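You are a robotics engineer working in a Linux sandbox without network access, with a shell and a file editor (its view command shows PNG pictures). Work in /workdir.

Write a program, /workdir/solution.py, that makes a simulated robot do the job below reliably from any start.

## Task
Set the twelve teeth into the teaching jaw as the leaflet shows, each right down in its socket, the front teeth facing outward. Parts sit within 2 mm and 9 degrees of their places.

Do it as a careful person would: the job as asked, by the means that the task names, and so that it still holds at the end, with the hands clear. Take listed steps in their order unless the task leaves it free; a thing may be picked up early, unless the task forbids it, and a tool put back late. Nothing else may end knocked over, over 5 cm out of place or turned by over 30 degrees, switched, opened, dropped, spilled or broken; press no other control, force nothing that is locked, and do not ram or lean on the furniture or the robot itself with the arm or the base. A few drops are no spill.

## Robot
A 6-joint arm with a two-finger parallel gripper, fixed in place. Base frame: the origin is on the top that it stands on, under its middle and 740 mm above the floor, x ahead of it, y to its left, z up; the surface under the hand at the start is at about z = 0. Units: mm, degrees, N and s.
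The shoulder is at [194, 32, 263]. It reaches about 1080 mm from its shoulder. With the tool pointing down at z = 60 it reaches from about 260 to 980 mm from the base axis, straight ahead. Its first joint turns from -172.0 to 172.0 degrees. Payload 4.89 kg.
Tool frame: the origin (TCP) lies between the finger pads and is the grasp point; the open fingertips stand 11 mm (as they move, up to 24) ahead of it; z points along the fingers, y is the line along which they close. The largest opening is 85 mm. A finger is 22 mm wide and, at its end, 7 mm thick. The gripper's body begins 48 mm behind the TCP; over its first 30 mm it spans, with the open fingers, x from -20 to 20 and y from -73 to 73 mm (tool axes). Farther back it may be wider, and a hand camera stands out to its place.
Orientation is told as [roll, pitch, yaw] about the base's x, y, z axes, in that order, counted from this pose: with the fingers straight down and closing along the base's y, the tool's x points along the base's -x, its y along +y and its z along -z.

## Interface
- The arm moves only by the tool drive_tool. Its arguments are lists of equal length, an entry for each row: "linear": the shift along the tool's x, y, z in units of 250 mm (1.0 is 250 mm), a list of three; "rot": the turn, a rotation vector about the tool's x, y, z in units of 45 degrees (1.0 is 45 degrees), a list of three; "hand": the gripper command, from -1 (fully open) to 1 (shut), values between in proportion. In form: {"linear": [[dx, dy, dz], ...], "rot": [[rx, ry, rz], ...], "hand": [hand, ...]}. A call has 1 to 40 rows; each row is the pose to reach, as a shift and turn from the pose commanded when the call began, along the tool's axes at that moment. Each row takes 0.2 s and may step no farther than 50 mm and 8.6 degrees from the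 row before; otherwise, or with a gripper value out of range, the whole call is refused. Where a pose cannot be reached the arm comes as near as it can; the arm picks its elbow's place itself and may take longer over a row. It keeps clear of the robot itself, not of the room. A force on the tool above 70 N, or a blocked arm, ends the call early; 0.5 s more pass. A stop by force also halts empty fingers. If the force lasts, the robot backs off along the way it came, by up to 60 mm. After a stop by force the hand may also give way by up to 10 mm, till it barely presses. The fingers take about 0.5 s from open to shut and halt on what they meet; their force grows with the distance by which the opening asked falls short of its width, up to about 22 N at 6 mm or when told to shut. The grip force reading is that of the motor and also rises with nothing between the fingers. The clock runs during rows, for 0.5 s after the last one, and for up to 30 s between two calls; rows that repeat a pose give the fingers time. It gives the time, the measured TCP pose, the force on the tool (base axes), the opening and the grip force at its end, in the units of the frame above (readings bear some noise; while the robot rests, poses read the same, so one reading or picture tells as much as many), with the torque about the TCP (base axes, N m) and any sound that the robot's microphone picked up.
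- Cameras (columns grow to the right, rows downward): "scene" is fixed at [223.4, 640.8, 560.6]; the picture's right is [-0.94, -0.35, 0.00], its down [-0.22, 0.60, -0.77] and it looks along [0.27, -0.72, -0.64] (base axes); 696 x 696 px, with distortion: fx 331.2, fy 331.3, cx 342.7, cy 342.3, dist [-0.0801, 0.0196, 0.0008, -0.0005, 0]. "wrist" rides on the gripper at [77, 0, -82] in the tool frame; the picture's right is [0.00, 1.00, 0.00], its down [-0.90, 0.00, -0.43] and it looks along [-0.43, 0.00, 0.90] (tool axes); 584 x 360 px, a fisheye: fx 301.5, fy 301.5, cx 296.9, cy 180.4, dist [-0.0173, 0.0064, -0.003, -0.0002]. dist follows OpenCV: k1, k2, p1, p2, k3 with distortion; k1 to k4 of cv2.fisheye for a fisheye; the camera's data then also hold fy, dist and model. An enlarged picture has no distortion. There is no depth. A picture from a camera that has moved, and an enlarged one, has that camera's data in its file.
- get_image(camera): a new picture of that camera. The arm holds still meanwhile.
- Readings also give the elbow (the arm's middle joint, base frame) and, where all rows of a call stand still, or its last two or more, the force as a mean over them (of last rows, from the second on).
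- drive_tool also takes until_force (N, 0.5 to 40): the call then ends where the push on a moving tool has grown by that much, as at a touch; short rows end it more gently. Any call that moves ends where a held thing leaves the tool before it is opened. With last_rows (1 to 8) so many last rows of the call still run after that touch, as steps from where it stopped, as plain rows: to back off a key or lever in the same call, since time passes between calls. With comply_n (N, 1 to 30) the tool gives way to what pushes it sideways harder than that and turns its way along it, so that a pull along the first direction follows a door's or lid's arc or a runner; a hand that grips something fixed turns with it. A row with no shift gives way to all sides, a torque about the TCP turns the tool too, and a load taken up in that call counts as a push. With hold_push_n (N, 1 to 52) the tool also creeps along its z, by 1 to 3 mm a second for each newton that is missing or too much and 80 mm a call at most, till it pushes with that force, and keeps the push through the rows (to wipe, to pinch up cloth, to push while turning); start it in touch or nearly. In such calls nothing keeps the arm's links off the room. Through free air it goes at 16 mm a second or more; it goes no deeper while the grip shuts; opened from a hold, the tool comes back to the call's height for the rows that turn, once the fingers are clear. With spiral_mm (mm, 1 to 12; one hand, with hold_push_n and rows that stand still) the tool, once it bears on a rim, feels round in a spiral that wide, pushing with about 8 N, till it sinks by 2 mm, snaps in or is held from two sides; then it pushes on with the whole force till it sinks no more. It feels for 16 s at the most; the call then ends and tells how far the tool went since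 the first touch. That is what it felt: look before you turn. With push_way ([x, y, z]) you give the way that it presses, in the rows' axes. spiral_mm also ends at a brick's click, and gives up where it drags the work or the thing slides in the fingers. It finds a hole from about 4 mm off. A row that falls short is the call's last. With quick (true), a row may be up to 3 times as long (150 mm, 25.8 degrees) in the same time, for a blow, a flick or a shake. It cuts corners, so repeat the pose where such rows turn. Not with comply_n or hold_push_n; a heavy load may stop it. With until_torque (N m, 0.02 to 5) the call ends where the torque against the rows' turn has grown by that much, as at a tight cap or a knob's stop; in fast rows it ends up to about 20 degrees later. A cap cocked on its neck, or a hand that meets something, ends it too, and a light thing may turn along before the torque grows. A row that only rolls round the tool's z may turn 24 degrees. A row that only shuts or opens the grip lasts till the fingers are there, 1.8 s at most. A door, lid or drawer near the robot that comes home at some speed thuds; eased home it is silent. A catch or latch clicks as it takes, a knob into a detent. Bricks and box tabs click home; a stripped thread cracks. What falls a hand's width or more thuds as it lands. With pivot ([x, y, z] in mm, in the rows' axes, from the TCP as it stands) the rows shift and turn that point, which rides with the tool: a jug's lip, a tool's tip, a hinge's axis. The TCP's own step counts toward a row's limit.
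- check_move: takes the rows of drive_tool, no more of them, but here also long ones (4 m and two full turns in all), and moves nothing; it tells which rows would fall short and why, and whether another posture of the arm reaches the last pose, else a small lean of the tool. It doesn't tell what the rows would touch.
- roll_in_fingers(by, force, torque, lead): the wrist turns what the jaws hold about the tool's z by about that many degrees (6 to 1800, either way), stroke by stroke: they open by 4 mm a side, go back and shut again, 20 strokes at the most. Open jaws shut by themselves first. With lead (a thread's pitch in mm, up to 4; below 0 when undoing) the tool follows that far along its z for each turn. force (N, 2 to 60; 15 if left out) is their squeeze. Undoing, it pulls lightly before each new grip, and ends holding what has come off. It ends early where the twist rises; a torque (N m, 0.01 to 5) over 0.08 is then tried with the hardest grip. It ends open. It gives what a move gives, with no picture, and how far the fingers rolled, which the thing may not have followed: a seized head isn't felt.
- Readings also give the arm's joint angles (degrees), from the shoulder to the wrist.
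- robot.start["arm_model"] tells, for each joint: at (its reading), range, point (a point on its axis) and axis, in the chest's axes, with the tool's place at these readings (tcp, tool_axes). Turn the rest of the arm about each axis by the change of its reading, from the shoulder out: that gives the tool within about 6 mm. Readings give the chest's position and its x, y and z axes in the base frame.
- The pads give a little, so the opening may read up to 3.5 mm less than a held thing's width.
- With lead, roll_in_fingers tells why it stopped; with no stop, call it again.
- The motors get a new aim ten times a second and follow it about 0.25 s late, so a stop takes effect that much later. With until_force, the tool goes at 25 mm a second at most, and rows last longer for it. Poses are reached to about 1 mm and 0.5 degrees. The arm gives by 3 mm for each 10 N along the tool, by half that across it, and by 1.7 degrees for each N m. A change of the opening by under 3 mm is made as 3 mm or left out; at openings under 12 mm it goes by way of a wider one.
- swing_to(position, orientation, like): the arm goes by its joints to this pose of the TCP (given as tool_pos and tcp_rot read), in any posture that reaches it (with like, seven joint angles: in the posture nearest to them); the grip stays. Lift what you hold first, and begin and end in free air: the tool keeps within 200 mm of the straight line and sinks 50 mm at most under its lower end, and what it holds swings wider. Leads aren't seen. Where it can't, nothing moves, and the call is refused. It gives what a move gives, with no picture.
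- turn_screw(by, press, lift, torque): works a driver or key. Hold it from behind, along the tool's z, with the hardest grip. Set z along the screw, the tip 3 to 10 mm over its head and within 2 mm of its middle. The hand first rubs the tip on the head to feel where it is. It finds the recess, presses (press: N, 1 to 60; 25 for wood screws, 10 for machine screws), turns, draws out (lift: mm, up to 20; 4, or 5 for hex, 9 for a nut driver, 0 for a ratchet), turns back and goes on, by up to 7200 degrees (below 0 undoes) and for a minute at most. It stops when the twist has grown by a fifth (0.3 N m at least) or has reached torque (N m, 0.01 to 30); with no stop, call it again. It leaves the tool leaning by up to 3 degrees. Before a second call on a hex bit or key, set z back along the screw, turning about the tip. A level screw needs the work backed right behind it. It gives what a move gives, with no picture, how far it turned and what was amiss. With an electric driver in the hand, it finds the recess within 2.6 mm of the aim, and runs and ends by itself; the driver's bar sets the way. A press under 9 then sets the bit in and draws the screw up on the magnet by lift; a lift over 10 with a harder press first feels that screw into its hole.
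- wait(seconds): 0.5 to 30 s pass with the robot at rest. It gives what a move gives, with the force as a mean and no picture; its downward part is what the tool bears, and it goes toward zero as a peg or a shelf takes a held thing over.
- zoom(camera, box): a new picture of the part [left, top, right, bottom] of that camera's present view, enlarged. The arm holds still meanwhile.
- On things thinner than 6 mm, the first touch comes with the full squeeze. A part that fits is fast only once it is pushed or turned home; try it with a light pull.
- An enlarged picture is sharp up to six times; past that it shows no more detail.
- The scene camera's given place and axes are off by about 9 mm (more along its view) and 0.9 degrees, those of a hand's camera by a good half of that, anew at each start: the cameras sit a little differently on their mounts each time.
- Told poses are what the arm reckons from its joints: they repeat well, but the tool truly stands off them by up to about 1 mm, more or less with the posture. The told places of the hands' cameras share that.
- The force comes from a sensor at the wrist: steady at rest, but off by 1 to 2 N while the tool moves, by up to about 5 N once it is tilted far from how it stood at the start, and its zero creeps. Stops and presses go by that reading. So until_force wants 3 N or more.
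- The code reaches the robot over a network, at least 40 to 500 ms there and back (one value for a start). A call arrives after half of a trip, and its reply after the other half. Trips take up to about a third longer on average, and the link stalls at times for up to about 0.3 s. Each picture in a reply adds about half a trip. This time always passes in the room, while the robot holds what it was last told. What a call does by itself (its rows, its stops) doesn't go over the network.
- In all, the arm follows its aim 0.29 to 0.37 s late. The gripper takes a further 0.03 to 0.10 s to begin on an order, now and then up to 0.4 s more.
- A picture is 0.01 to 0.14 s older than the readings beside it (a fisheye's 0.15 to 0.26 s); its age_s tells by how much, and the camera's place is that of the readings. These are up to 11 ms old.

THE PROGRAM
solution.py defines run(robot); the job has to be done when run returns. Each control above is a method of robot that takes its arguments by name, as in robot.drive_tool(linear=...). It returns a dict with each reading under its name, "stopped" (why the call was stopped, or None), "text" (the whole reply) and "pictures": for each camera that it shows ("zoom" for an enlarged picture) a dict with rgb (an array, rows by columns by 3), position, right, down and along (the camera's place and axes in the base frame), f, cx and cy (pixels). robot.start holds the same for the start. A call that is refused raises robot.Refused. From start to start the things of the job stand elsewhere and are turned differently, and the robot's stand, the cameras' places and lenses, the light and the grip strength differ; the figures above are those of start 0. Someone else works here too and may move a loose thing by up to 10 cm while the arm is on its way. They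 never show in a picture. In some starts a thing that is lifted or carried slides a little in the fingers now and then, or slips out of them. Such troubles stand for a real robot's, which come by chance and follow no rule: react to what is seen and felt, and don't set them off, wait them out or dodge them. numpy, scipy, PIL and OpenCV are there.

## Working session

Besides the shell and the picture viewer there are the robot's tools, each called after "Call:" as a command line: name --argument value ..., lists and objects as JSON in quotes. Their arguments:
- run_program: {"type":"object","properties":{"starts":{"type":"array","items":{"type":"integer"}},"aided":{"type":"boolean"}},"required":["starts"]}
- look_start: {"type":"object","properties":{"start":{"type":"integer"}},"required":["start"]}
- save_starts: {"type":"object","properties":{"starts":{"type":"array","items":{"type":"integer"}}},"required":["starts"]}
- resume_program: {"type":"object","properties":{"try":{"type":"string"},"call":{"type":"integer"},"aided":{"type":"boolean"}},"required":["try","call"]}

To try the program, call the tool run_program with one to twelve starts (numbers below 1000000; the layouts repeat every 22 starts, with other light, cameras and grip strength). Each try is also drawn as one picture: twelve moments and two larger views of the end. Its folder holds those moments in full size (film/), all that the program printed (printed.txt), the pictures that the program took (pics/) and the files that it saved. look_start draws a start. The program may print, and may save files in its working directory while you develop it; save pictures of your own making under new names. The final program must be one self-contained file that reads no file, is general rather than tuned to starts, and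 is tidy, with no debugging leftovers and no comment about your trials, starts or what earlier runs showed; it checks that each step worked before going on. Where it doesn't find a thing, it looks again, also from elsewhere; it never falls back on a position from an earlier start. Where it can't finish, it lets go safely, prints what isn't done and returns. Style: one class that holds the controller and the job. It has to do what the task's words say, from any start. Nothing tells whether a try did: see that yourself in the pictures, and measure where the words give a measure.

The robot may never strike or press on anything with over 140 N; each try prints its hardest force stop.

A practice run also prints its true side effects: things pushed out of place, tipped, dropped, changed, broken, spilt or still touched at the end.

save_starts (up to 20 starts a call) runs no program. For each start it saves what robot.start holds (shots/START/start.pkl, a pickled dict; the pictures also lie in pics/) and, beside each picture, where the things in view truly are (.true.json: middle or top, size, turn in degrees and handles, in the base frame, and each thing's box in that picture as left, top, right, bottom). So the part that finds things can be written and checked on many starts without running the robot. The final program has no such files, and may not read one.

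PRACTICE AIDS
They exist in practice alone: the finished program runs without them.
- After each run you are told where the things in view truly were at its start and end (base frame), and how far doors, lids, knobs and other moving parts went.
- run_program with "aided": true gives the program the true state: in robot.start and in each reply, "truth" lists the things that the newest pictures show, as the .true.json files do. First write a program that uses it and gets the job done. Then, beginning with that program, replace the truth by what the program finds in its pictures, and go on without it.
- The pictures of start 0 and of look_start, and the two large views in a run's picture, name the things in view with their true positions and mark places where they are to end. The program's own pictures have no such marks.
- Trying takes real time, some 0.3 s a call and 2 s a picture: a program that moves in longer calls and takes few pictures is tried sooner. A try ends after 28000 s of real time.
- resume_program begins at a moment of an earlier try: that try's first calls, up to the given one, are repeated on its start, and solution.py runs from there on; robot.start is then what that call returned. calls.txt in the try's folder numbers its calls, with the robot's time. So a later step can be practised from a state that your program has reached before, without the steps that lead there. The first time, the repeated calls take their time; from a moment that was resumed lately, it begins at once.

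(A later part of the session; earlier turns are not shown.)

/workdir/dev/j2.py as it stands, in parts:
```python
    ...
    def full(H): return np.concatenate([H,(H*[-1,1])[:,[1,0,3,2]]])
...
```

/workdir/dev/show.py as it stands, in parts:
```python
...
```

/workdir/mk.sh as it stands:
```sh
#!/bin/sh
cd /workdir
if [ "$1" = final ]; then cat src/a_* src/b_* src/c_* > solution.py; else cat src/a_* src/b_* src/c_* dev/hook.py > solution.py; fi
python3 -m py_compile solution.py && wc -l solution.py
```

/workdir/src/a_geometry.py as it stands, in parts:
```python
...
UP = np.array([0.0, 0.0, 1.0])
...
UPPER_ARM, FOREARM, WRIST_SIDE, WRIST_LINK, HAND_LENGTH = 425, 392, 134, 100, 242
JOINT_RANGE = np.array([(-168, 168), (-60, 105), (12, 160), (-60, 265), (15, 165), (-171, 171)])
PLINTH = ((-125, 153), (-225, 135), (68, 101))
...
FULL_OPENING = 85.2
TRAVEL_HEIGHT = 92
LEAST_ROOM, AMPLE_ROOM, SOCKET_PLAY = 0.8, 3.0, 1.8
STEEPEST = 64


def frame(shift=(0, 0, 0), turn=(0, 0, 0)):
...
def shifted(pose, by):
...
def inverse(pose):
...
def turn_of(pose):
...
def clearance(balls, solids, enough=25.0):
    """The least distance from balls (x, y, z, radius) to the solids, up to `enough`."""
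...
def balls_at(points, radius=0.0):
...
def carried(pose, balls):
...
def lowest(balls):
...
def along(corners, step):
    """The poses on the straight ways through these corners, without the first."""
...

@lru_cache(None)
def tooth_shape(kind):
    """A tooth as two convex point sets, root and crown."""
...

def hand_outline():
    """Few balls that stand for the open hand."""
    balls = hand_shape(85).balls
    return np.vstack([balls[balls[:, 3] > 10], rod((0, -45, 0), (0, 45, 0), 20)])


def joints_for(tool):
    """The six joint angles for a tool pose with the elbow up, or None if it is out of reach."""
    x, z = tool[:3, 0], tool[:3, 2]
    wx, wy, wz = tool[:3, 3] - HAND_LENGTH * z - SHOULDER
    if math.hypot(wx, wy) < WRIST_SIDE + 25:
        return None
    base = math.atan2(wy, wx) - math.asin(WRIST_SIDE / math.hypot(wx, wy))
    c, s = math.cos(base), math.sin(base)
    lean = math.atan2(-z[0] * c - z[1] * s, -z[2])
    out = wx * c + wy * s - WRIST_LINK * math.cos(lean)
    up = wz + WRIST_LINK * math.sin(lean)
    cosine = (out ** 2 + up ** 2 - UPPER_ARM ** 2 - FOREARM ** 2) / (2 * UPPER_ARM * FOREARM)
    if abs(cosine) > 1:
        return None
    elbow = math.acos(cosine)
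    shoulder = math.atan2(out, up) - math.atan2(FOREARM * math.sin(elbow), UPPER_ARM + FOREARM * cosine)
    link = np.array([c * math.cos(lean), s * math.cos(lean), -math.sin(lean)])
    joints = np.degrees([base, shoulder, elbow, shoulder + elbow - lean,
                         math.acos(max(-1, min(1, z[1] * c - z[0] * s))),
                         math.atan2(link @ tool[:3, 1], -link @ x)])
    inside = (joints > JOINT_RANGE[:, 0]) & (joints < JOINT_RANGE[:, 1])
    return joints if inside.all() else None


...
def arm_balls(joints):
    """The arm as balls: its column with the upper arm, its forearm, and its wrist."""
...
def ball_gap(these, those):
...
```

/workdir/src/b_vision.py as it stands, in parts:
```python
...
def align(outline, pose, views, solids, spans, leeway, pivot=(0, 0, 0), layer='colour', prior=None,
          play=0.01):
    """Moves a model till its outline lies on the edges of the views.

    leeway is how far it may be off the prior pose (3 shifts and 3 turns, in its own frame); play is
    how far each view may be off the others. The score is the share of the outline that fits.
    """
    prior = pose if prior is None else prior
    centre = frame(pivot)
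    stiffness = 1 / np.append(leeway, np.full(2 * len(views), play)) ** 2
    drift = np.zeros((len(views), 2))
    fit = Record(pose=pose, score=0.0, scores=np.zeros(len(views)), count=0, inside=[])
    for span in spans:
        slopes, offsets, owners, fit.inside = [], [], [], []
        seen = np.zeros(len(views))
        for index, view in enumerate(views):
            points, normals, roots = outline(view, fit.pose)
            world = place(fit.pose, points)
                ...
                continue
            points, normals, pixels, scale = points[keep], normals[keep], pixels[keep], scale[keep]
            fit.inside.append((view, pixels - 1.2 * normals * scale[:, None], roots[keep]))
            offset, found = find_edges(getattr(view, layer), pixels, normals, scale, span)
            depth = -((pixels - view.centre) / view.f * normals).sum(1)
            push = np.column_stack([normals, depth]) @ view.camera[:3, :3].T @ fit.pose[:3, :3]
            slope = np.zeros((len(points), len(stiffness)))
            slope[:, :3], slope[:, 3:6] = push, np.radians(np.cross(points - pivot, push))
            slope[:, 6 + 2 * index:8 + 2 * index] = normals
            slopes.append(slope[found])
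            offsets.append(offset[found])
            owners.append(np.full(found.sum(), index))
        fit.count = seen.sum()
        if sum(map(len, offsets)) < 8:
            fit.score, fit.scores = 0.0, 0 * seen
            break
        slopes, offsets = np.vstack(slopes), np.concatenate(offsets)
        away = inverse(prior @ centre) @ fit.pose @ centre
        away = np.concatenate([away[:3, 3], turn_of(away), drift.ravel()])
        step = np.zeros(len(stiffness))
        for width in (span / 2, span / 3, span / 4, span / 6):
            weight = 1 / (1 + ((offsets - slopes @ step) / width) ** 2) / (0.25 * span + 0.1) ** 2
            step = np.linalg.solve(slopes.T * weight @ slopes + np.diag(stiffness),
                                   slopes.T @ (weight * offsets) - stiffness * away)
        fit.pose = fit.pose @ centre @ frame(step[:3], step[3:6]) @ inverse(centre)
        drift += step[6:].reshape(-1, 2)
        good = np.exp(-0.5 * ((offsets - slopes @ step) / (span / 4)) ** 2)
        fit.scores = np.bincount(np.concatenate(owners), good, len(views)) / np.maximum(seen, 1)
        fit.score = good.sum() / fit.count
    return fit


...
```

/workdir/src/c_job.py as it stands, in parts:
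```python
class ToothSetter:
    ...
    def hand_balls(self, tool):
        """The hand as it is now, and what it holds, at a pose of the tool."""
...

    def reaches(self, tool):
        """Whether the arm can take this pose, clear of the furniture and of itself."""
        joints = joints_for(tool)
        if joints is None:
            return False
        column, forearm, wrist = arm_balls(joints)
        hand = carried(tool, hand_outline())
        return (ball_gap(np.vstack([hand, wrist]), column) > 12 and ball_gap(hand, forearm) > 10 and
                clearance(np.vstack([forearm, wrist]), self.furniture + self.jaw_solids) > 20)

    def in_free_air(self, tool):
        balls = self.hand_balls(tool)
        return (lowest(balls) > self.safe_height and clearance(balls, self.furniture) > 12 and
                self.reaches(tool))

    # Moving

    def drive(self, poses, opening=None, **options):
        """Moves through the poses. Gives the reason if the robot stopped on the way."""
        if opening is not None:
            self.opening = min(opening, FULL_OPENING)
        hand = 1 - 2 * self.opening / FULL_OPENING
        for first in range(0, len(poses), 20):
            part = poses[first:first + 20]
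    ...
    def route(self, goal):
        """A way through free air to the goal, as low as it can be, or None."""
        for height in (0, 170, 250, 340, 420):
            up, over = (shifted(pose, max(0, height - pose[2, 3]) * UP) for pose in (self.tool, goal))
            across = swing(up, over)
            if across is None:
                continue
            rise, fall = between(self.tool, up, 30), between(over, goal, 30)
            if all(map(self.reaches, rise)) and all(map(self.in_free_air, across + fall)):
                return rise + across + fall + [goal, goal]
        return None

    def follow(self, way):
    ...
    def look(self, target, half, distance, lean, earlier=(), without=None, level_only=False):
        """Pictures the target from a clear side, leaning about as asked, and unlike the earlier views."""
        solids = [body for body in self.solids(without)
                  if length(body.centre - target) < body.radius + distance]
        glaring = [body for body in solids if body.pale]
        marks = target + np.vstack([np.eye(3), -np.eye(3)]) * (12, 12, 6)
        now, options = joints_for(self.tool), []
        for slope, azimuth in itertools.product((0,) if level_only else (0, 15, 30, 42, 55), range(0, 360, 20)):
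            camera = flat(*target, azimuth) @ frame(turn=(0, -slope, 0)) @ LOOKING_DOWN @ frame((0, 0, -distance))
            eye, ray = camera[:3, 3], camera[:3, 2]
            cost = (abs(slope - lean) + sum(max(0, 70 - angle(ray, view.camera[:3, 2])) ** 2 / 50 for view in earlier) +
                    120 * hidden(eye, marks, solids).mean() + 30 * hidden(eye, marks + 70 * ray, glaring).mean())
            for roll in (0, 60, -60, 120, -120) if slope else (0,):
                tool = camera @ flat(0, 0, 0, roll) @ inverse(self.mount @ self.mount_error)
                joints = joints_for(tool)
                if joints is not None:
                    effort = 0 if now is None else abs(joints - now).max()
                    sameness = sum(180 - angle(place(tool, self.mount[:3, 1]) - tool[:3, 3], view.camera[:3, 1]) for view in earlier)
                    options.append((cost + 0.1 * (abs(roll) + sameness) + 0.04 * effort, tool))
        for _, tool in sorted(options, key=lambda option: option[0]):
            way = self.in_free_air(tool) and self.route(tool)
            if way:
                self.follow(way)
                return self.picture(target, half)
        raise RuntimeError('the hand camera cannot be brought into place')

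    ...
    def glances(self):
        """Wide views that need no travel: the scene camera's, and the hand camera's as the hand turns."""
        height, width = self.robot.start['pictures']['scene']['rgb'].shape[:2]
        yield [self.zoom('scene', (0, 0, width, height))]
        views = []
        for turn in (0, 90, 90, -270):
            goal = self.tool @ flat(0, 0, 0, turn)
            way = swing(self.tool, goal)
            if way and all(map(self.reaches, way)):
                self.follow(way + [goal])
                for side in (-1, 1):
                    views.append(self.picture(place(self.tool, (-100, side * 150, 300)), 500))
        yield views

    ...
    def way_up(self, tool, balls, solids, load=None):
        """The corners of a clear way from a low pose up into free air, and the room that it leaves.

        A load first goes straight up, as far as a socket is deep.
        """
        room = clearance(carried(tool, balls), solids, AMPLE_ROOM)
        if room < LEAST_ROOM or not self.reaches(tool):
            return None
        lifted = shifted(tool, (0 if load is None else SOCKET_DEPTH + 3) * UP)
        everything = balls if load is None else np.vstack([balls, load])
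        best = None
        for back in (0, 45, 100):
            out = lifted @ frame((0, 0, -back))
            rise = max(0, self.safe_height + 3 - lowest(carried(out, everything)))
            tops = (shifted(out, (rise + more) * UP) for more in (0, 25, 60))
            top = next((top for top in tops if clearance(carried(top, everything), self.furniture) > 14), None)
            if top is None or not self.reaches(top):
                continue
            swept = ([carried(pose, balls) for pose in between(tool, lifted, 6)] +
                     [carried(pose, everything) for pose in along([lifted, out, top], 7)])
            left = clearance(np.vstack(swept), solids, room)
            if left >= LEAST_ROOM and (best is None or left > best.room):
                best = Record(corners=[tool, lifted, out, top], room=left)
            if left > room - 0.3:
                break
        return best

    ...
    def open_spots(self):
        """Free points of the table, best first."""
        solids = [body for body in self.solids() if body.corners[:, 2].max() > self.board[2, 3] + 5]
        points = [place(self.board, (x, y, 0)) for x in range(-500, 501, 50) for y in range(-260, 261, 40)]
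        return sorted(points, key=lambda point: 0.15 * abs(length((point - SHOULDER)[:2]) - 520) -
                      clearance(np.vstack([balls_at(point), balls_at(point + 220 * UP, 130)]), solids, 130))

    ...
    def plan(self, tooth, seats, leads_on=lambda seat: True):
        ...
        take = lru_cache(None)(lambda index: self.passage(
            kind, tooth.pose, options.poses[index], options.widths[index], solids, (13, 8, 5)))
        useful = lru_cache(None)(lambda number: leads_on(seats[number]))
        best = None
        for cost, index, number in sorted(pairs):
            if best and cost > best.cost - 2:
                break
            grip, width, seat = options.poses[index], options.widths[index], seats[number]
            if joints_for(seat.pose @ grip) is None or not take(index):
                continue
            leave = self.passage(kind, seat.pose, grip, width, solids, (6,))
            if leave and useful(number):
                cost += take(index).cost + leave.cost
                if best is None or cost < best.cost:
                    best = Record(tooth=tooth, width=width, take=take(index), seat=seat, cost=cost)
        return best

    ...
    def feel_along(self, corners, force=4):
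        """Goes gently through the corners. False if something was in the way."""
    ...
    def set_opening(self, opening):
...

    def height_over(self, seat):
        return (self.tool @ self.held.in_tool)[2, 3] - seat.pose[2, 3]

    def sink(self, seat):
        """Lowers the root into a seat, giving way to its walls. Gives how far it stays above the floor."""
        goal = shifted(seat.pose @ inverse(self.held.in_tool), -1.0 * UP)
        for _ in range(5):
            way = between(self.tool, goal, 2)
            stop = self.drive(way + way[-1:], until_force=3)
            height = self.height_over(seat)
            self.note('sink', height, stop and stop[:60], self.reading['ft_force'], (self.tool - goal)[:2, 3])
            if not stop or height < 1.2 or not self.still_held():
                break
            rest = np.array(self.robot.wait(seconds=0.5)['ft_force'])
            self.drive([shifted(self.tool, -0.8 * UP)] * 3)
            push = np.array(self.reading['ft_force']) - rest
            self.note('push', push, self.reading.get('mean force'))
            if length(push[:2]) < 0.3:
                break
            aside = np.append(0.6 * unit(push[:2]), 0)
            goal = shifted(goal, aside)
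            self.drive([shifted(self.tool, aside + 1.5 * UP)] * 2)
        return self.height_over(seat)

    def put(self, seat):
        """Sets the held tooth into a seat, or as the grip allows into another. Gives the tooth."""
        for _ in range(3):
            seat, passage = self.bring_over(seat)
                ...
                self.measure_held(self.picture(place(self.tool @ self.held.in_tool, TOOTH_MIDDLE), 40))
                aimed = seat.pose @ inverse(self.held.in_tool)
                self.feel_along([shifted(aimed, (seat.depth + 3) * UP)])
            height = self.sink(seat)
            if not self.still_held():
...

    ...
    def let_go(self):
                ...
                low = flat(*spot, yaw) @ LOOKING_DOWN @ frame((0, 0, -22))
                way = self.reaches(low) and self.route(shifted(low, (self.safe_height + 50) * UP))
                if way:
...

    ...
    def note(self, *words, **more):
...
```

```bash
cd /workdir
python3 - <<'EOF'
def sub(f,pairs):
    s=open(f).read()
    for a,b in pairs:
        if isinstance(a,tuple):
            i=s.index(a[0]); j=s.index(a[1],i); s=s[:i]+b+s[j:]
        else:
            assert a in s,a
            s=s.replace(a,b)
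    open(f,'w').write(s)
import inspect
open('dev/ed.py','w').write('''def sub(f,pairs):
    f={'a':'/workdir/src/a_geometry.py','b':'/workdir/src/b_vision.py','c':'/workdir/src/c_job.py'}.get(f,f)
    s=open(f).read()
    for a,b in pairs:
        if isinstance(a,tuple):
            i=s.index(a[0]); j=s.index(a[1],i); s=s[:i]+b+s[j:]
        else:
            assert a in s,a
            s=s.replace(a,b)
    open(f,'w').write(s)
''')
exec(open('dev/ed.py').read())
sub('a',[('''    joints = np.degrees([base, shoulder, elbow, shoulder + elbow - lean,
                         math.acos(max(-1, min(1, z[1] * c - z[0] * s))),
                         math.atan2(link @ tool[:3, 1], -link @ x)])
    inside = (joints > JOINT_RANGE[:, 0]) & (joints < JOINT_RANGE[:, 1])
    return joints if inside.all() else None
''','''    return np.degrees([base, shoulder, elbow, shoulder + elbow - lean,
                       math.acos(max(-1, min(1, z[1] * c - z[0] * s))),
                       math.atan2(link @ tool[:3, 1], -link @ x)])


def joint_slack(joints):
    """How far joint angles are from the ends of their ranges."""
    if joints is None:
        return -math.inf
    return min((joints - JOINT_RANGE[:, 0]).min(), (JOINT_RANGE[:, 1] - joints).min())
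'''),
("[(-168, 168), (-60, 105), (12, 160), (-60, 265), (15, 165), (-171, 171)]","[(-170, 170), (-60, 105), (12, 161), (-60, 265), (14, 166), (-173, 173)]"),
("STEEPEST = 64\n","STEEPEST = 64\nSLACK = 3\n"),
("def hand_outline():","@lru_cache(None)\ndef hand_outline():"),
])
sub('b',[("    stiffness = 1 / np.append(leeway, np.full(2 * len(views), play)) ** 2","    stiffness = 1 / np.array([*leeway, *[play] * 2 * len(views), EDGE_BIAS]) ** 2"),
("            slope[:, 6 + 2 * index:8 + 2 * index] = normals\n","            slope[:, 6 + 2 * index:8 + 2 * index], slope[:, -1] = normals, 1\n"),
("turn_of(away), drift.ravel()])","turn_of(away), drift.ravel(), [0]])"),
("step[6:].reshape","step[6:-1].reshape")])
sub('a',[("SLACK = 3\n","SLACK = 3\nEDGE_BIAS = 0.1\n")])
sub('c',[(("    def reaches(self","    # Moving"),'''    def arm_slack(self, tool):
        """Positive if the arm can take this pose, well clear of the furniture and of itself."""
        joints = joints_for(tool)
        if joints is None:
            return -math.inf
        column, forearm, wrist = arm_balls(joints)
        hand = carried(tool, hand_outline())
        return min(joint_slack(joints), ball_gap(np.vstack([hand, wrist]), column) - 9, ball_gap(hand, forearm) - 7,
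                   clearance(np.vstack([forearm, wrist]), self.furniture + self.jaw_solids) - 15)

    def air_slack(self, tool):
        """Positive if the hand, too, is in free air at this pose."""
        balls = self.hand_balls(tool)
        return min(lowest(balls) - self.safe_height, clearance(balls, self.furniture) - 10, self.arm_slack(tool))

'''),
("            if all(map(self.reaches, rise)) and all(map(self.in_free_air, across + fall)):","            if all(self.air_slack(pose) > least for pose in rise + across + fall):"),
("        for height in (0, 170, 250, 340, 420):","        least = min(0, self.air_slack(self.tool) - 0.5)\n        for height in (0, 170, 250, 340, 420):"),
("                if joints is not None:\n                    effort","                if joint_slack(joints) > SLACK:\n                    effort"),
("way = self.in_free_air(tool) and self.route(tool)\n            if way:\n                self.follow(way)\n","way = self.air_slack(tool) > SLACK and self.route(tool)\n            if way:\n                self.follow(way)\n                if distance > 300 and not self.held and self.opening < FULL_OPENING:\n                    self.set_opening(FULL_OPENING)\n"),
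("if way and all(map(self.reaches, way)):","if way and min(map(self.arm_slack, way)) > 0:"),
("if room < LEAST_ROOM or not self.reaches(tool):","if room < LEAST_ROOM or self.arm_slack(tool) < 0:"),
("self.safe_height + 3 - lowest","self.safe_height + SLACK - lowest"),
("if top is None or not self.reaches(top):","if top is None or self.arm_slack(top) < SLACK:"),
("if joints_for(seat.pose @ grip) is None or not take(index):","if joint_slack(joints_for(seat.pose @ grip)) < 2 * SLACK or not take(index):"),
("way = self.reaches(low) and","way = self.arm_slack(low) > SLACK and"),
("np.vstack([balls_at(point), balls_at(point + 220 * UP, 130)])","np.vstack([balls_at(point + z * UP, 0.6 * z) for z in (0, 220, 450)])"),
(("    def height_over(","    def put("),'''    def sink(self, seat):
        """Lowers the tooth into a seat, whose walls guide the root. Gives how far it stays above the floor."""
        goal = seat.pose @ inverse(self.held.in_tool)
        way = along([self.tool, shifted(goal, (seat.depth + 3) * UP), shifted(goal, -0.8 * UP)], 2)
        stop = self.drive(way + way[-1:], until_force=9 if seat.depth else 3.5)
        self.note('sink', (self.tool - goal)[:3, 3], stop and stop[:60], self.reading['ft_force'])
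        return self.tool[2, 3] - goal[2, 3]

'''),
('''                aimed = seat.pose @ inverse(self.held.in_tool)
                self.feel_along([shifted(aimed, (seat.depth + 3) * UP)])
''',''),
])
sub('a',[("TRAVEL_HEIGHT = 92","TRAVEL_HEIGHT = 90")])
EOF
grep -n "reaches\|in_free_air" src/*; ./mk.sh
```

```text
1565 solution.py
```

Call:
run_program --starts '[3]' --aided true

```text
start 3: the program ran to its end; ended at 671 s after 255 calls; force stops 0; side effects: none; picture: runs/014_start3/film.png
truly, at the start (base frame, mm): teaching jaw middle [204.0, -466.0, 43.0], turned -72.0 degrees; model incisor middle [168.0, -269.0, 36.0], turned -84.0 degrees; model incisor middle [401.0, -366.0, 24.0], turned 34.0 degrees; model incisor middle [352.0, -233.0, 36.0], turned 172.0 degrees; model incisor middle [337.0, -279.0, 36.0], turned 0.0 degrees; model canine middle [407.0, -705.0, 9.0], turned -72.0 degrees; model canine middle [322.0, -834.0, 27.0], turned -44.0 degrees; model premolar middle [371.0, -419.0, 34.0], turned -177.0 degrees; model premolar middle [172.0, -231.0, 34.0], turned -80.0 degrees; model premolar middle [404.0, -539.0, 22.0], turned -133.0 degrees; model premolar middle [138.0, -665.0, 8.0], turned -106.0 degrees; model molar middle [169.0, -88.0, 13.0], turned 34.0 degrees; model molar middle [395.0, -767.0, 22.0], turned 0.0 degrees; leaflet middle [544.0, -543.0, 133.0], turned -91.0 degrees
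truly, at the end (base frame, mm): teaching jaw middle [204.0, -466.0, 43.0], turned -72.0 degrees; model incisor middle [168.0, -269.0, 36.0], turned -84.0 degrees; model incisor middle [401.0, -366.0, 24.0], turned 34.0 degrees; model incisor middle [352.0, -233.0, 36.0], turned 172.0 degrees; model incisor middle [337.0, -279.0, 36.0], turned 0.0 degrees; model canine middle [407.0, -705.0, 9.0], turned -72.0 degrees; model canine middle [322.0, -834.0, 27.0], turned -44.0 degrees; model premolar middle [371.0, -419.0, 34.0], turned -177.0 degrees; model premolar middle [172.0, -231.0, 34.0], turned -80.0 degrees; model premolar middle [404.0, -539.0, 22.0], turned -133.0 degrees; model premolar middle [138.0, -665.0, 8.0], turned -106.0 degrees; model molar middle [2.0, -565.0, 13.0], turned -89.0 degrees; model molar middle [12.0, -767.0, 22.0], turned -86.0 degrees; tooth board middle [263.0, -459.0, 14.0], turned -89.0 degrees
Trying again, as the molar does not go in.
Trying again, as the hand camera cannot be brought into place.
Trying again, as there is no free way for the arm.
Trying again, as there is no free way for the arm.
^^^^^^^^^^^^^^^^^^^^^^^^^^^^^^^^^^^^^^^^^^^^^^^^^^^^^
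  File "solution.py", line 1129, in find_teeth
    self.search(spots, lean)
    ~~~~~~~~~~~^^^^^^^^^^^^^
  File "solution.py", line 1107, in search
    views.append(self.look(spot, 195, 400, lean, views[-1:] if lean else ()))
                 ~~~~~~~~~^^^^^^^^^^^^^^^^^^^^^^^^^^^^^^^^^^^^^^^^^^^^^^^^^^
  File "solution.py", line 934, in look
    self.follow(way)
    ~~~~~~~~~~~^^^^^
  File "solution.py", line 881, in follow
    raise RuntimeError(f'the arm stopped on its way: {stop}')
RuntimeError: the arm stopped on its way: stopped in row 3: the arm was blocked (upper arm on something outside); the commanded pose is now the measured one

cpu 39 seated 0
```

```bash
cd /workdir && cat src/a_geometry.py
```

```text
"""Sets twelve model teeth into a teaching jaw, in the order of its leaflet.

The hand camera is calibrated on the jaw's sockets. Each tooth's kind and pose come from fitting
its outline in several pictures. A tooth goes straight into its socket where one grip suits both
places; otherwise it is first stood in a hole of the tooth board, or laid down in the open.

Poses are 4 x 4 matrices, lengths are in mm and angles in degrees.
"""
import itertools
import math
from functools import lru_cache
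from types import SimpleNamespace as Record

import cv2
import numpy as np
from scipy.optimize import least_squares
from scipy.spatial import ConvexHull
from scipy.spatial.transform import Rotation

UP = np.array([0.0, 0.0, 1.0])
LOOKING_DOWN = np.array([[0.0, 1, 0, 0], [1, 0, 0, 0], [0, 0, -1, 0], [0, 0, 0, 1]])

# A tooth's frame: the origin is at the root's tip, z runs to the crown and -y is its outer face.
# root: half widths at the outer and inner face, half depth.
# crown: (z, half width, y of the outer face, y of the inner face) for each level.
TEETH = {
    'molar': Record(
        root=(11.7, 11.7, 11.2), keyed=False,
        crown=[(20, 12.25, -11.6, 11.6), (23.4, 14.3, -14, 14), (27.4, 15.6, -15, 15),
               (32.3, 16.15, -15.2, 15.2), (36.4, 15.95, -14.7, 14.7), (38.4, 15.1, -13.8, 13.8),
               (42.7, 11.6, -10.9, 10.9)]),
    'premolar': Record(
        root=(5.93, 5.93, 8.13), keyed=False,
        crown=[(20, 6.55, -8.7, 8.7), (23.5, 8, -10.65, 10.65), (27.6, 9.25, -11.35, 11.35),
               (33.7, 10.2, -11.6, 11.6), (37.7, 10.05, -11, 11), (39.7, 9.35, -10, 10),
               (43, 5, -8.45, 8.45), (44.3, 1.9, -8, 8)]),
    'canine': Record(
        root=(6.23, 3.97, 8.29), keyed=True,
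        crown=[(20.2, 7.05, -8.7, 8.75), (23.4, 8.35, -9.9, 10.2), (27.6, 9.15, -10.45, 10.7),
               (34.4, 9.9, -9.9, 10.15), (41.5, 9.75, -8.1, 6.35), (46.1, 7.3, -6.3, 3.35),
               (51.9, 2.65, -3.5, 0), (52.5, 1.55, -2.8, -0.65)]),
    'incisor': Record(
        root=(5.05, 2.85, 6.8), keyed=True,
        crown=[(20.4, 5.45, -7.35, 7.3), (23.1, 6.35, -8.1, 8.3), (26.8, 7, -8.5, 8.6),
               (32.3, 7.75, -7.95, 8.15), (37.8, 8.2, -6.9, 4.55), (43, 8.3, -5.45, 1.15),
               (46.8, 8.2, -4.05, -1.25)]),
}
ROOT_TAPER = [(0, 0.49), (5, 0.81), (10.2, 1), (20.1, 1)]
TOOTH_MIDDLE = (0, 0, 25)

# The jaw's frame lies in the top of the gum, with the front teeth towards -y. Its right half:
# kind, x, y, turn, width of the mouth at the outer and inner side, its length, half width of gum.
ARCH = [('molar', 67.44, 27.86, 73.9, 26.9, 26.9, 25.9, 18),
        ('premolar', 58.56, -0.09, 70.6, 15.3, 15.3, 19.9, 16),
        ('premolar', 50.06, -21.83, 66.3, 15.3, 15.3, 19.9, 15.5),
        ('canine', 39.56, -42.34, 58.5, 17.2, 11.4, 19.9, 14.5),
        ('incisor', 9.71, -68.44, 12.9, 13.8, 8.9, 16.9, 13),
        ('incisor', 26.56, -58.97, 43.1, 13.8, 8.9, 16.9, 13)]
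BUILT_IN_MOLAR = (76.0, 60.3, 76.0)
JAW_BASE = [(0, -96), (60, -69), (108, 55), (95, 91)]
GUM_HEIGHT, SOCKET_DEPTH = 50, 20

# The board's frame lies in the table top, with the leaflet towards +y.
BOARD, HOLDER, HOLDER_X = (330, 110, 12), (88, 62, 28), 225
HOLE_SIZES = {'molar': (25.3, 24.3), 'premolar': (13.8, 18.3),
              'canine': (15.6, 18.3), 'incisor': (12.3, 15.3)}
HOLE_PLACES = {'molar': [(-167, -35), (283, 35)],
               'premolar': [(-225, -35), (167, -35), (167, 35), (225, 35)],
               'canine': [(225, -35), (283, -35)],
               'incisor': [(-283, -35), (-283, 35), (-225, 35), (-167, 35)]}
TABLE, WALL_Y, WALL_X = (630, 375), 400, 780

# The leaflet's frame lies in the middle of its lower front edge.
LEAFLET_WIDTH, LEAFLET_SECTION = 420, [(0, 0), (131, 270), (195, 0)]

SHOULDER = np.array([60.0, 0.0, 263.0])
UPPER_ARM, FOREARM, WRIST_SIDE, WRIST_LINK, HAND_LENGTH = 425, 392, 134, 100, 242
JOINT_RANGE = np.array([(-170, 170), (-60, 105), (12, 161), (-60, 265), (14, 166), (-173, 173)])
PLINTH = ((-125, 153), (-225, 135), (68, 101))
MAST = ((-130, -50), (-200, -120), (100, 1200))
FULL_OPENING = 85.2
TRAVEL_HEIGHT = 90
LEAST_ROOM, AMPLE_ROOM, SOCKET_PLAY = 0.8, 3.0, 1.8
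STEEPEST = 64
SLACK = 3
EDGE_BIAS = 0.1


def frame(shift=(0, 0, 0), turn=(0, 0, 0)):
    """The pose with this origin and rotation vector."""
    pose = np.eye(4)
    pose[:3, :3] = cv2.Rodrigues(np.radians(np.array(turn, float)))[0]
    pose[:3, 3] = shift
    return pose


def flat(x, y, z=0.0, yaw=0.0):
    return frame((x, y, z), (0, 0, yaw))


def from_axes(y, z, origin):
    pose = np.eye(4)
    pose[:3] = np.column_stack([np.cross(y, z), y, z, origin])
    return pose


def shifted(pose, by):
    pose = pose.copy()
    pose[:3, 3] += by
    return pose


def inverse(pose):
    return np.linalg.inv(pose)


def place(pose, points):
    return np.asarray(points, float) @ pose[:3, :3].T + pose[:3, 3]


def turn_of(pose):
    return Rotation.from_matrix(pose[:3, :3]).as_rotvec(degrees=True)


def yaw_of(pose):
    return math.degrees(math.atan2(pose[1, 0], pose[0, 0]))


def length(vector):
    return np.linalg.norm(vector, axis=-1)


def unit(vector):
    return np.asarray(vector, float) / (length(vector)[..., None] + 1e-12)


def angle(a, b):
    return math.degrees(math.acos(np.clip(unit(a) @ unit(b), -1, 1)))


def gap(a, b, point=(0, 0, 0)):
    """How far two poses are apart at a point of their frame, and by what angle."""
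    cosine = ((a[:3, :3] * b[:3, :3]).sum() - 1) / 2
    return length(place(a, point) - place(b, point)), math.degrees(math.acos(np.clip(cosine, -1, 1)))


def between(a, b, step):
    """The poses on the straight way from a to b, without a."""
    distance, turn = gap(a, b)
    count = max(1, math.ceil(max(distance / step, turn / 7.5)))
    swing = turn_of(inverse(a) @ b)
    return [shifted(a @ frame(turn=swing * part), (b[:3, 3] - a[:3, 3]) * part)
            for part in np.arange(1, count + 1) / count]


def ramp(value, low, high):
    return np.clip((value - low) / (high - low), 0, 1)


DIRECTIONS = np.unique(np.round(unit(np.array(
    [d for d in itertools.product(range(-2, 3), repeat=3) if any(d)])), 6), axis=0)


def solid(corners, pale=False):
    """A convex body: its faces tell what it hides, its many bounds how far off a point is."""
    corners = np.array(corners, float)
    faces = DIRECTIONS
    if len(corners) < 20:
        faces = np.unique(np.round(ConvexHull(corners).equations[:, :3], 6), axis=0)
    faces, bounds = (np.column_stack([normals, -(corners @ normals.T).max(0)])
                     for normals in (faces, np.unique(np.vstack([faces, DIRECTIONS]), axis=0)))
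    centre = (corners.min(0) + corners.max(0)) / 2
    return Record(corners=corners, faces=faces, bounds=bounds, centre=centre,
                  radius=length(corners - centre).max(), pale=pale)


def block(x, y, z, pale=False):
    return solid(list(itertools.product(x, y, z)), pale)


def moved(solids, pose, give=0.0):
    """The solids at a pose; `give` is how far they may be pushed aside."""
    back = inverse(pose)
    return [Record(corners=place(pose, s.corners), faces=s.faces @ back, bounds=s.bounds @ back + (0, 0, 0, give),
                   centre=place(pose, s.centre), radius=s.radius, pale=s.pale) for s in solids]


def clearance(balls, solids, enough=25.0):
    """The least distance from balls (x, y, z, radius) to the solids, up to `enough`."""
    least = enough
    low, high = balls[:, :3].min(0), balls[:, :3].max(0)
    widest = balls[:, 3].max()
    for body in solids:
        if length(body.centre - np.clip(body.centre, low, high)) > body.radius + widest + least:
            continue
        near = balls[length(balls[:, :3] - body.centre) - balls[:, 3] < body.radius + least]
        for planes in (body.faces[:8], body.bounds):
            distance = (near[:, :3] @ planes[:, :3].T + planes[:, 3]).max(1) - near[:, 3]
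            near = near[distance < least]
        least = distance.min(initial=least)
    return least


def hidden(eye, points, solids):
    """Which points have a solid between them and the eye."""
    rays = points - eye
    reach = length(rays)
    result = np.zeros(len(points), bool)
    for body in solids:
        offset = body.centre - eye
        near = offset @ offset - (rays @ offset / reach) ** 2 < body.radius ** 2
        if near.any():
            rate = rays[near] @ body.faces[:, :3].T
            rate[rate == 0] = 1e-9
            cross = -(body.faces[:, :3] @ eye + body.faces[:, 3]) / rate
            enter = np.where(rate < 0, cross, 0).max(1).clip(0)
            leave = np.where(rate > 0, cross, 1).min(1)
            result[near] |= enter < np.minimum(leave, 1 - 1.0 / reach[near])
    return result


def balls_at(points, radius=0.0):
    points = np.reshape(points, (-1, 3))
    return np.column_stack([points, np.full(len(points), radius)])


def rod(start, end, radius):
    count = math.ceil(length(np.subtract(end, start)) / (0.8 * radius)) + 1
    return balls_at(np.linspace(start, end, count), radius)


def carried(pose, balls):
    return np.column_stack([place(pose, balls[:, :3]), balls[:, 3]])


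def lowest(balls):
    return (balls[:, 2] - balls[:, 3]).min()


def rim(corners, z, spacing=2.0):
    """Points along the sides of a level polygon, each with its side's direction."""
    rows = []
    for start, end in zip(corners, np.roll(corners, -1, axis=0)):
        side = length(end - start)
        for part in np.linspace(1.5 / side, 1 - 1.5 / side, max(3, int(side / spacing))):
            rows.append([*(start + (end - start) * part), z, *unit(end - start), 0])
    return np.array(rows)


def either_way(kind, pose):
    """The poses in which a tooth of this kind fits a socket."""
    return [pose] if TEETH[kind].keyed else [pose, pose @ flat(0, 0, 0, 180)]


def along(corners, step):
    """The poses on the straight ways through these corners, without the first."""
    return [pose for a, b in zip(corners, corners[1:]) for pose in between(a, b, step)]


def rectangle(half_x, half_y, x=0.0, y=0.0):
    return np.array([(-1, -1), (1, -1), (1, 1), (-1, 1)]) * (half_x, half_y) + (x, y)


@lru_cache(None)
def tooth_shape(kind):
    """A tooth as two convex point sets, root and crown."""
    outer, inner, depth = TEETH[kind].root
    root = np.array([(side * width * scale, y * scale, z) for z, scale in ROOT_TAPER
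                     for width, y in ((outer, -depth), (inner, depth)) for side in (-1, 1)])
    around = np.linspace(0, 2 * np.pi, 32, endpoint=False)
    u, v = (np.sign(t) * abs(t) ** 0.69 for t in (np.cos(around), np.sin(around)))
    crown = np.vstack([np.column_stack([width * u, (back + front + (back - front) * v) / 2, z + 0 * u])
                       for z, width, front, back in TEETH[kind].crown])
    return Record(parts=(root, crown), points=np.vstack([root, crown]),
                  solids=[solid(root, True), solid(crown, True)],
                  balls=balls_at(np.vstack([root, crown[::2]])))


@lru_cache(None)
def jaw_shape():
    sockets, gum = [], []
    for (rank, (kind, x, y, yaw, outer, inner, size, width)), side in itertools.product(enumerate(ARCH), (1, -1)):
        top = flat(side * x, y, 0, side * yaw)
        mouth = place(top, np.array([(-outer, -size, 0), (outer, -size, 0),
                                     (inner, size, 0), (-inner, size, 0)]) / 2)[:, :2]
        sockets.append(Record(kind=kind, rank=rank, pose=shifted(top, -SOCKET_DEPTH * UP), mouth=mouth,
                              rim=rim(mouth, 0)))
        gum += moved([block((-outer / 2 - 5, outer / 2 + 5), (-width, width), (-SOCKET_DEPTH, 0))], top)
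    x, y, yaw = BUILT_IN_MOLAR
    molars = []
    for side in (1, -1):
        top = flat(side * x, y, 0, side * yaw)
        gum += moved([block((-23, 23), (-19, 19), (-SOCKET_DEPTH, 0))], top)
        molars.append(shifted(top, -SOCKET_DEPTH * UP))
    base = solid([(side * x, y, z) for x, y in JAW_BASE for side in (1, -1)
                  for z in (BOARD[2] - GUM_HEIGHT, -SOCKET_DEPTH)], True)
    crowns = [moved(tooth_shape('molar').solids[1:], pose)[0] for pose in molars]
    return Record(sockets=sockets, gum=gum, molars=molars, solids=gum + crowns + [base])


@lru_cache(None)
def board_shape():
    holes = [Record(kind=kind, pose=flat(x, y, BOARD[2]),
                    rim=rim(rectangle(*np.divide(HOLE_SIZES[kind], 2), x, y), HOLDER[2]))
             for kind, places in HOLE_PLACES.items() for x, y in places]
    holders = [block((x - HOLDER[0], x + HOLDER[0]), (-HOLDER[1], HOLDER[1]), (BOARD[2], HOLDER[2]))
               for x in (-HOLDER_X, HOLDER_X)]
    plate = block((-BOARD[0], BOARD[0]), (-BOARD[1], BOARD[1]), (0, BOARD[2]))
    table = block((-900, 900), (-600, 600), (-100, 0))
    walls = [block((-1500, 1500), (WALL_Y, 900), (-100, 1500)),
             block((-1200, -WALL_X), (-1500, 900), (-100, 1500))]
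    return Record(holes=holes, rims=np.vstack([hole.rim for hole in holes]),
                  solids=holders + [plate, table], walls=walls)


def leaflet_shape():
    return solid([(side * LEAFLET_WIDTH / 2, y, z) for y, z in LEAFLET_SECTION for side in (1, -1)], True)


def fingertip(opening):
    """How far the fingertips stand ahead of the TCP."""
    return np.interp(opening, (0, 21, 34, 43, 64, 85), (24.2, 24, 23.2, 22.1, 17.6, 10.9))


@lru_cache(None)
def hand_shape(opening):
    """The hand in the tool's frame: balls for clearance, solids for what it hides."""
    tip, half = fingertip(opening), opening / 2
    pad = itertools.product(np.linspace(-11, 11, 9), (half, half + 3.3, half + 6.6),
                            tip - np.array([0, 2.5, 5, 8, 11, 15, 20, 26, 32, 38]))
    back = itertools.product((-7.5, -2.5, 2.5, 7.5), (half + 10, half + 13.5),
                             tip - np.array([6.5, 10, 14, 19, 25, 31, 37]))
    joint, heel = (half + 7.5, tip - 45), (half + 28, tip - 53)
    knuckle = (58 + 0.11 * opening, -66 - 0.28 * opening)
    links = [rod((x, *start), (x, *end), 8) for x, (start, end) in
             [(side * 12, (joint, (13, -79))) for side in (-1, 1)] +
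             [(side * 6, pair) for side in (-1, 1) for pair in ((joint, heel), (heel, knuckle))]]
    finger = np.vstack([balls_at(list(pad)), balls_at(list(back)), *links,
                        rod((0, *knuckle), (0, 30, -88), 14), rod((0, 0, -68), (0, 22, -72), 21),
                        rod((-43, 8, -102), (-43, 8, -125), 18), balls_at((84, 6, -103), 24)])
    body = [rod((0, 0, -118), (0, 0, -150), 42), rod((30, 0, -135), (70, 0, -120), 15)]
    solids = [block((-width, width), (side * near, side * far), z) for side in (-1, 1)
              for width, near, far, z in ((11.3, half - 0.3, half + 7, (tip - 38, tip + 0.3)),
                                          (8, half + 6, half + 14, (tip - 45, tip - 6)),
                                          (20, half, half + 38, (-60, tip - 37)))]
    return Record(balls=np.vstack([finger, finger * (1, -1, 1, 1), *body]), solids=solids)


@lru_cache(None)
def hand_outline():
    """Few balls that stand for the open hand."""
    balls = hand_shape(85).balls
    return np.vstack([balls[balls[:, 3] > 10], rod((0, -45, 0), (0, 45, 0), 20)])


def joints_for(tool):
    """The six joint angles for a tool pose with the elbow up, or None if it is out of reach."""
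    x, z = tool[:3, 0], tool[:3, 2]
    wx, wy, wz = tool[:3, 3] - HAND_LENGTH * z - SHOULDER
    if math.hypot(wx, wy) < WRIST_SIDE + 25:
        return None
    base = math.atan2(wy, wx) - math.asin(WRIST_SIDE / math.hypot(wx, wy))
    c, s = math.cos(base), math.sin(base)
    lean = math.atan2(-z[0] * c - z[1] * s, -z[2])
    out = wx * c + wy * s - WRIST_LINK * math.cos(lean)
    up = wz + WRIST_LINK * math.sin(lean)
    cosine = (out ** 2 + up ** 2 - UPPER_ARM ** 2 - FOREARM ** 2) / (2 * UPPER_ARM * FOREARM)
    if abs(cosine) > 1:
        return None
    elbow = math.acos(cosine)
    shoulder = math.atan2(out, up) - math.atan2(FOREARM * math.sin(elbow), UPPER_ARM + FOREARM * cosine)
    link = np.array([c * math.cos(lean), s * math.cos(lean), -math.sin(lean)])
    return np.degrees([base, shoulder, elbow, shoulder + elbow - lean,
                       math.acos(max(-1, min(1, z[1] * c - z[0] * s))),
                       math.atan2(link @ tool[:3, 1], -link @ x)])


def joint_slack(joints):
    """How far joint angles are from the ends of their ranges."""
    if joints is None:
        return -math.inf
    return min((joints - JOINT_RANGE[:, 0]).min(), (JOINT_RANGE[:, 1] - joints).min())


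def arm_at(joints):
    """The tool pose at these joint angles, and the arm's joints and axes on the way there."""
    base, shoulder, elbow, wrist, swing, roll = np.radians(joints)
    out = np.array([math.cos(base), math.sin(base), 0])
    side = np.array([-out[1], out[0], 0])
    lean = shoulder + elbow - wrist
    link = out * math.cos(lean) - UP * math.sin(lean)
    z = side * math.cos(swing) - (out * math.sin(lean) + UP * math.cos(lean)) * math.sin(swing)
    at_elbow = SHOULDER + UPPER_ARM * (out * math.sin(shoulder) + UP * math.cos(shoulder))
    at_wrist = at_elbow + FOREARM * (out * math.sin(shoulder + elbow) + UP * math.cos(shoulder + elbow))
    at_hand = at_wrist + WRIST_SIDE * side + WRIST_LINK * link
    y = link * math.sin(roll) - np.cross(z, link) * math.cos(roll)
    return Record(tool=from_axes(y, z, at_hand + HAND_LENGTH * z), elbow=at_elbow, wrist=at_wrist,
                  hand=at_hand, side=side, link=link, z=z)


def arm_balls(joints):
    """The arm as balls: its column with the upper arm, its forearm, and its wrist."""
    arm = arm_at(joints)
    side = arm.side
    column = [rod(SHOULDER - 130 * UP, SHOULDER, 68), rod(SHOULDER, SHOULDER + 145 * side, 64),
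              rod(SHOULDER + 138 * side, arm.elbow + 138 * side, 52)]
    forearm = [rod(arm.elbow, arm.elbow + 145 * side, 62), rod(arm.elbow, arm.wrist, 46)]
    wrist = [rod(arm.wrist - 10 * side, arm.wrist + WRIST_SIDE * side, 46),
             rod(arm.hand - (WRIST_LINK + 15) * arm.link, arm.hand, 46),
             rod(arm.hand - 15 * arm.z, arm.hand + 100 * arm.z, 45)]
    return np.vstack(column), np.vstack(forearm), np.vstack(wrist)


def swing(start, end):
    """The poses on the way between two poses with the joints turning evenly, or None."""
    first, last = joints_for(start), joints_for(end)
    if first is None or last is None:
        return None
    corners = [arm_at(joints).tool for joints in np.linspace(first, last, int(abs(last - first).max() / 5) + 2)]
    return along(corners, 42)


def ball_gap(these, those):
    return (length(these[:, None, :3] - those[:, :3]) - these[:, None, 3] - those[:, 3]).min()


def pinches(kind):
    """Lines along which the fingers can close on a tooth: direction, points touched, and a cost."""
    shape = tooth_shape(kind)
    lines = [(flat(0, 0, 0, roll)[:3, 1], shape.points, {0: 0, 90: 14}.get(roll, 18)) for roll in range(0, 180, 15)]
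    lines += [(unit((x, y, 6)), shape.points, 25) for x, y in ((0, 0), (1, 0), (-1, 0), (0, 1), (0, -1))]
    lines += [(axis, shape.parts[0], 15) for axis in np.eye(3)[int(TEETH[kind].keyed):2]]
    for axis, points, cost in lines:
        ends = np.array([np.average(points, 0, np.exp(side * points @ axis / 0.15)) for side in (1, -1)])
        skew = angle(ends[0] - ends[1], axis)
        if skew < 22:
            yield Record(axis=axis, ends=ends, width=np.ptp(points @ axis), cost=cost + skew * (cost > 0),
                         by_root=points is shape.parts[0])


@lru_cache(None)
def grips(kind):
    """Ways to hold a tooth: the tool's poses in the tooth's frame, widths, fingertip corners and costs."""
    rows = []
    for pinch, slant in itertools.product(pinches(kind), range(-170, 181, 10)):
        straight = -UP if abs(pinch.axis[2]) < 0.5 else unit(np.cross(pinch.axis, (0, 1, 0)))
        inward = place(frame(turn=pinch.axis * slant), straight)
        tip = fingertip(pinch.width)
        pads = np.array(list(itertools.product((-11, 11), (-pinch.width / 2 - 6.6, pinch.width / 2 + 6.6),
                                               (tip, tip - 38))))
        for side in (1, -1):
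            middle = from_axes(side * pinch.axis, inward, pinch.ends.mean(0))
            spread = abs(place(inverse(middle), pinch.ends[0]))
            root_hidden = middle[2, 0] > 0.25
            for bite, offset in itertools.product((12, 9.5, 7, 4.5, 3), (0, -2, 2, -5, 5, -7, 7)):
                pose = shifted(middle, middle[:3, :3] @ (offset, 0, bite + spread[2] - tip))
                corners, edge = place(pose, pads), 11 - abs(offset) - spread[0]
                if edge > 3 and not (pinch.by_root and corners[:, 2].max() > SOCKET_DEPTH - 0.4):
                    rows.append((pose, pinch.width, corners[::2], pinch.cost + 0.1 * min(abs(slant), 90) +
                                 10 * root_hidden + 50 / bite + 50 / edge))
    return Record(**dict(zip(('poses', 'widths', 'tips', 'costs'), map(np.array, zip(*rows)))))


def tilt_of(tools):
    """How far tools lean from pointing straight down."""
    return np.degrees(np.arccos(np.clip(-tools[..., 2, 2], -1, 1)))


def resting_poses(kind):
    """A tooth standing, lying on its sides and lying on its faces, each with a cost."""
    lying = frame(turn=(0, 81, 0))
    turns = [(np.eye(4), 0)] + [(lying @ flat(0, 0, 0, roll), 5 + roll % 180 / 9) for roll in (0, 90, 180, 270)]
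    points = tooth_shape(kind).points
    return [(shifted(turn, -np.append(place(turn, TOOTH_MIDDLE)[:2], place(turn, points)[:, 2].min())), cost)
            for turn, cost in turns]
```

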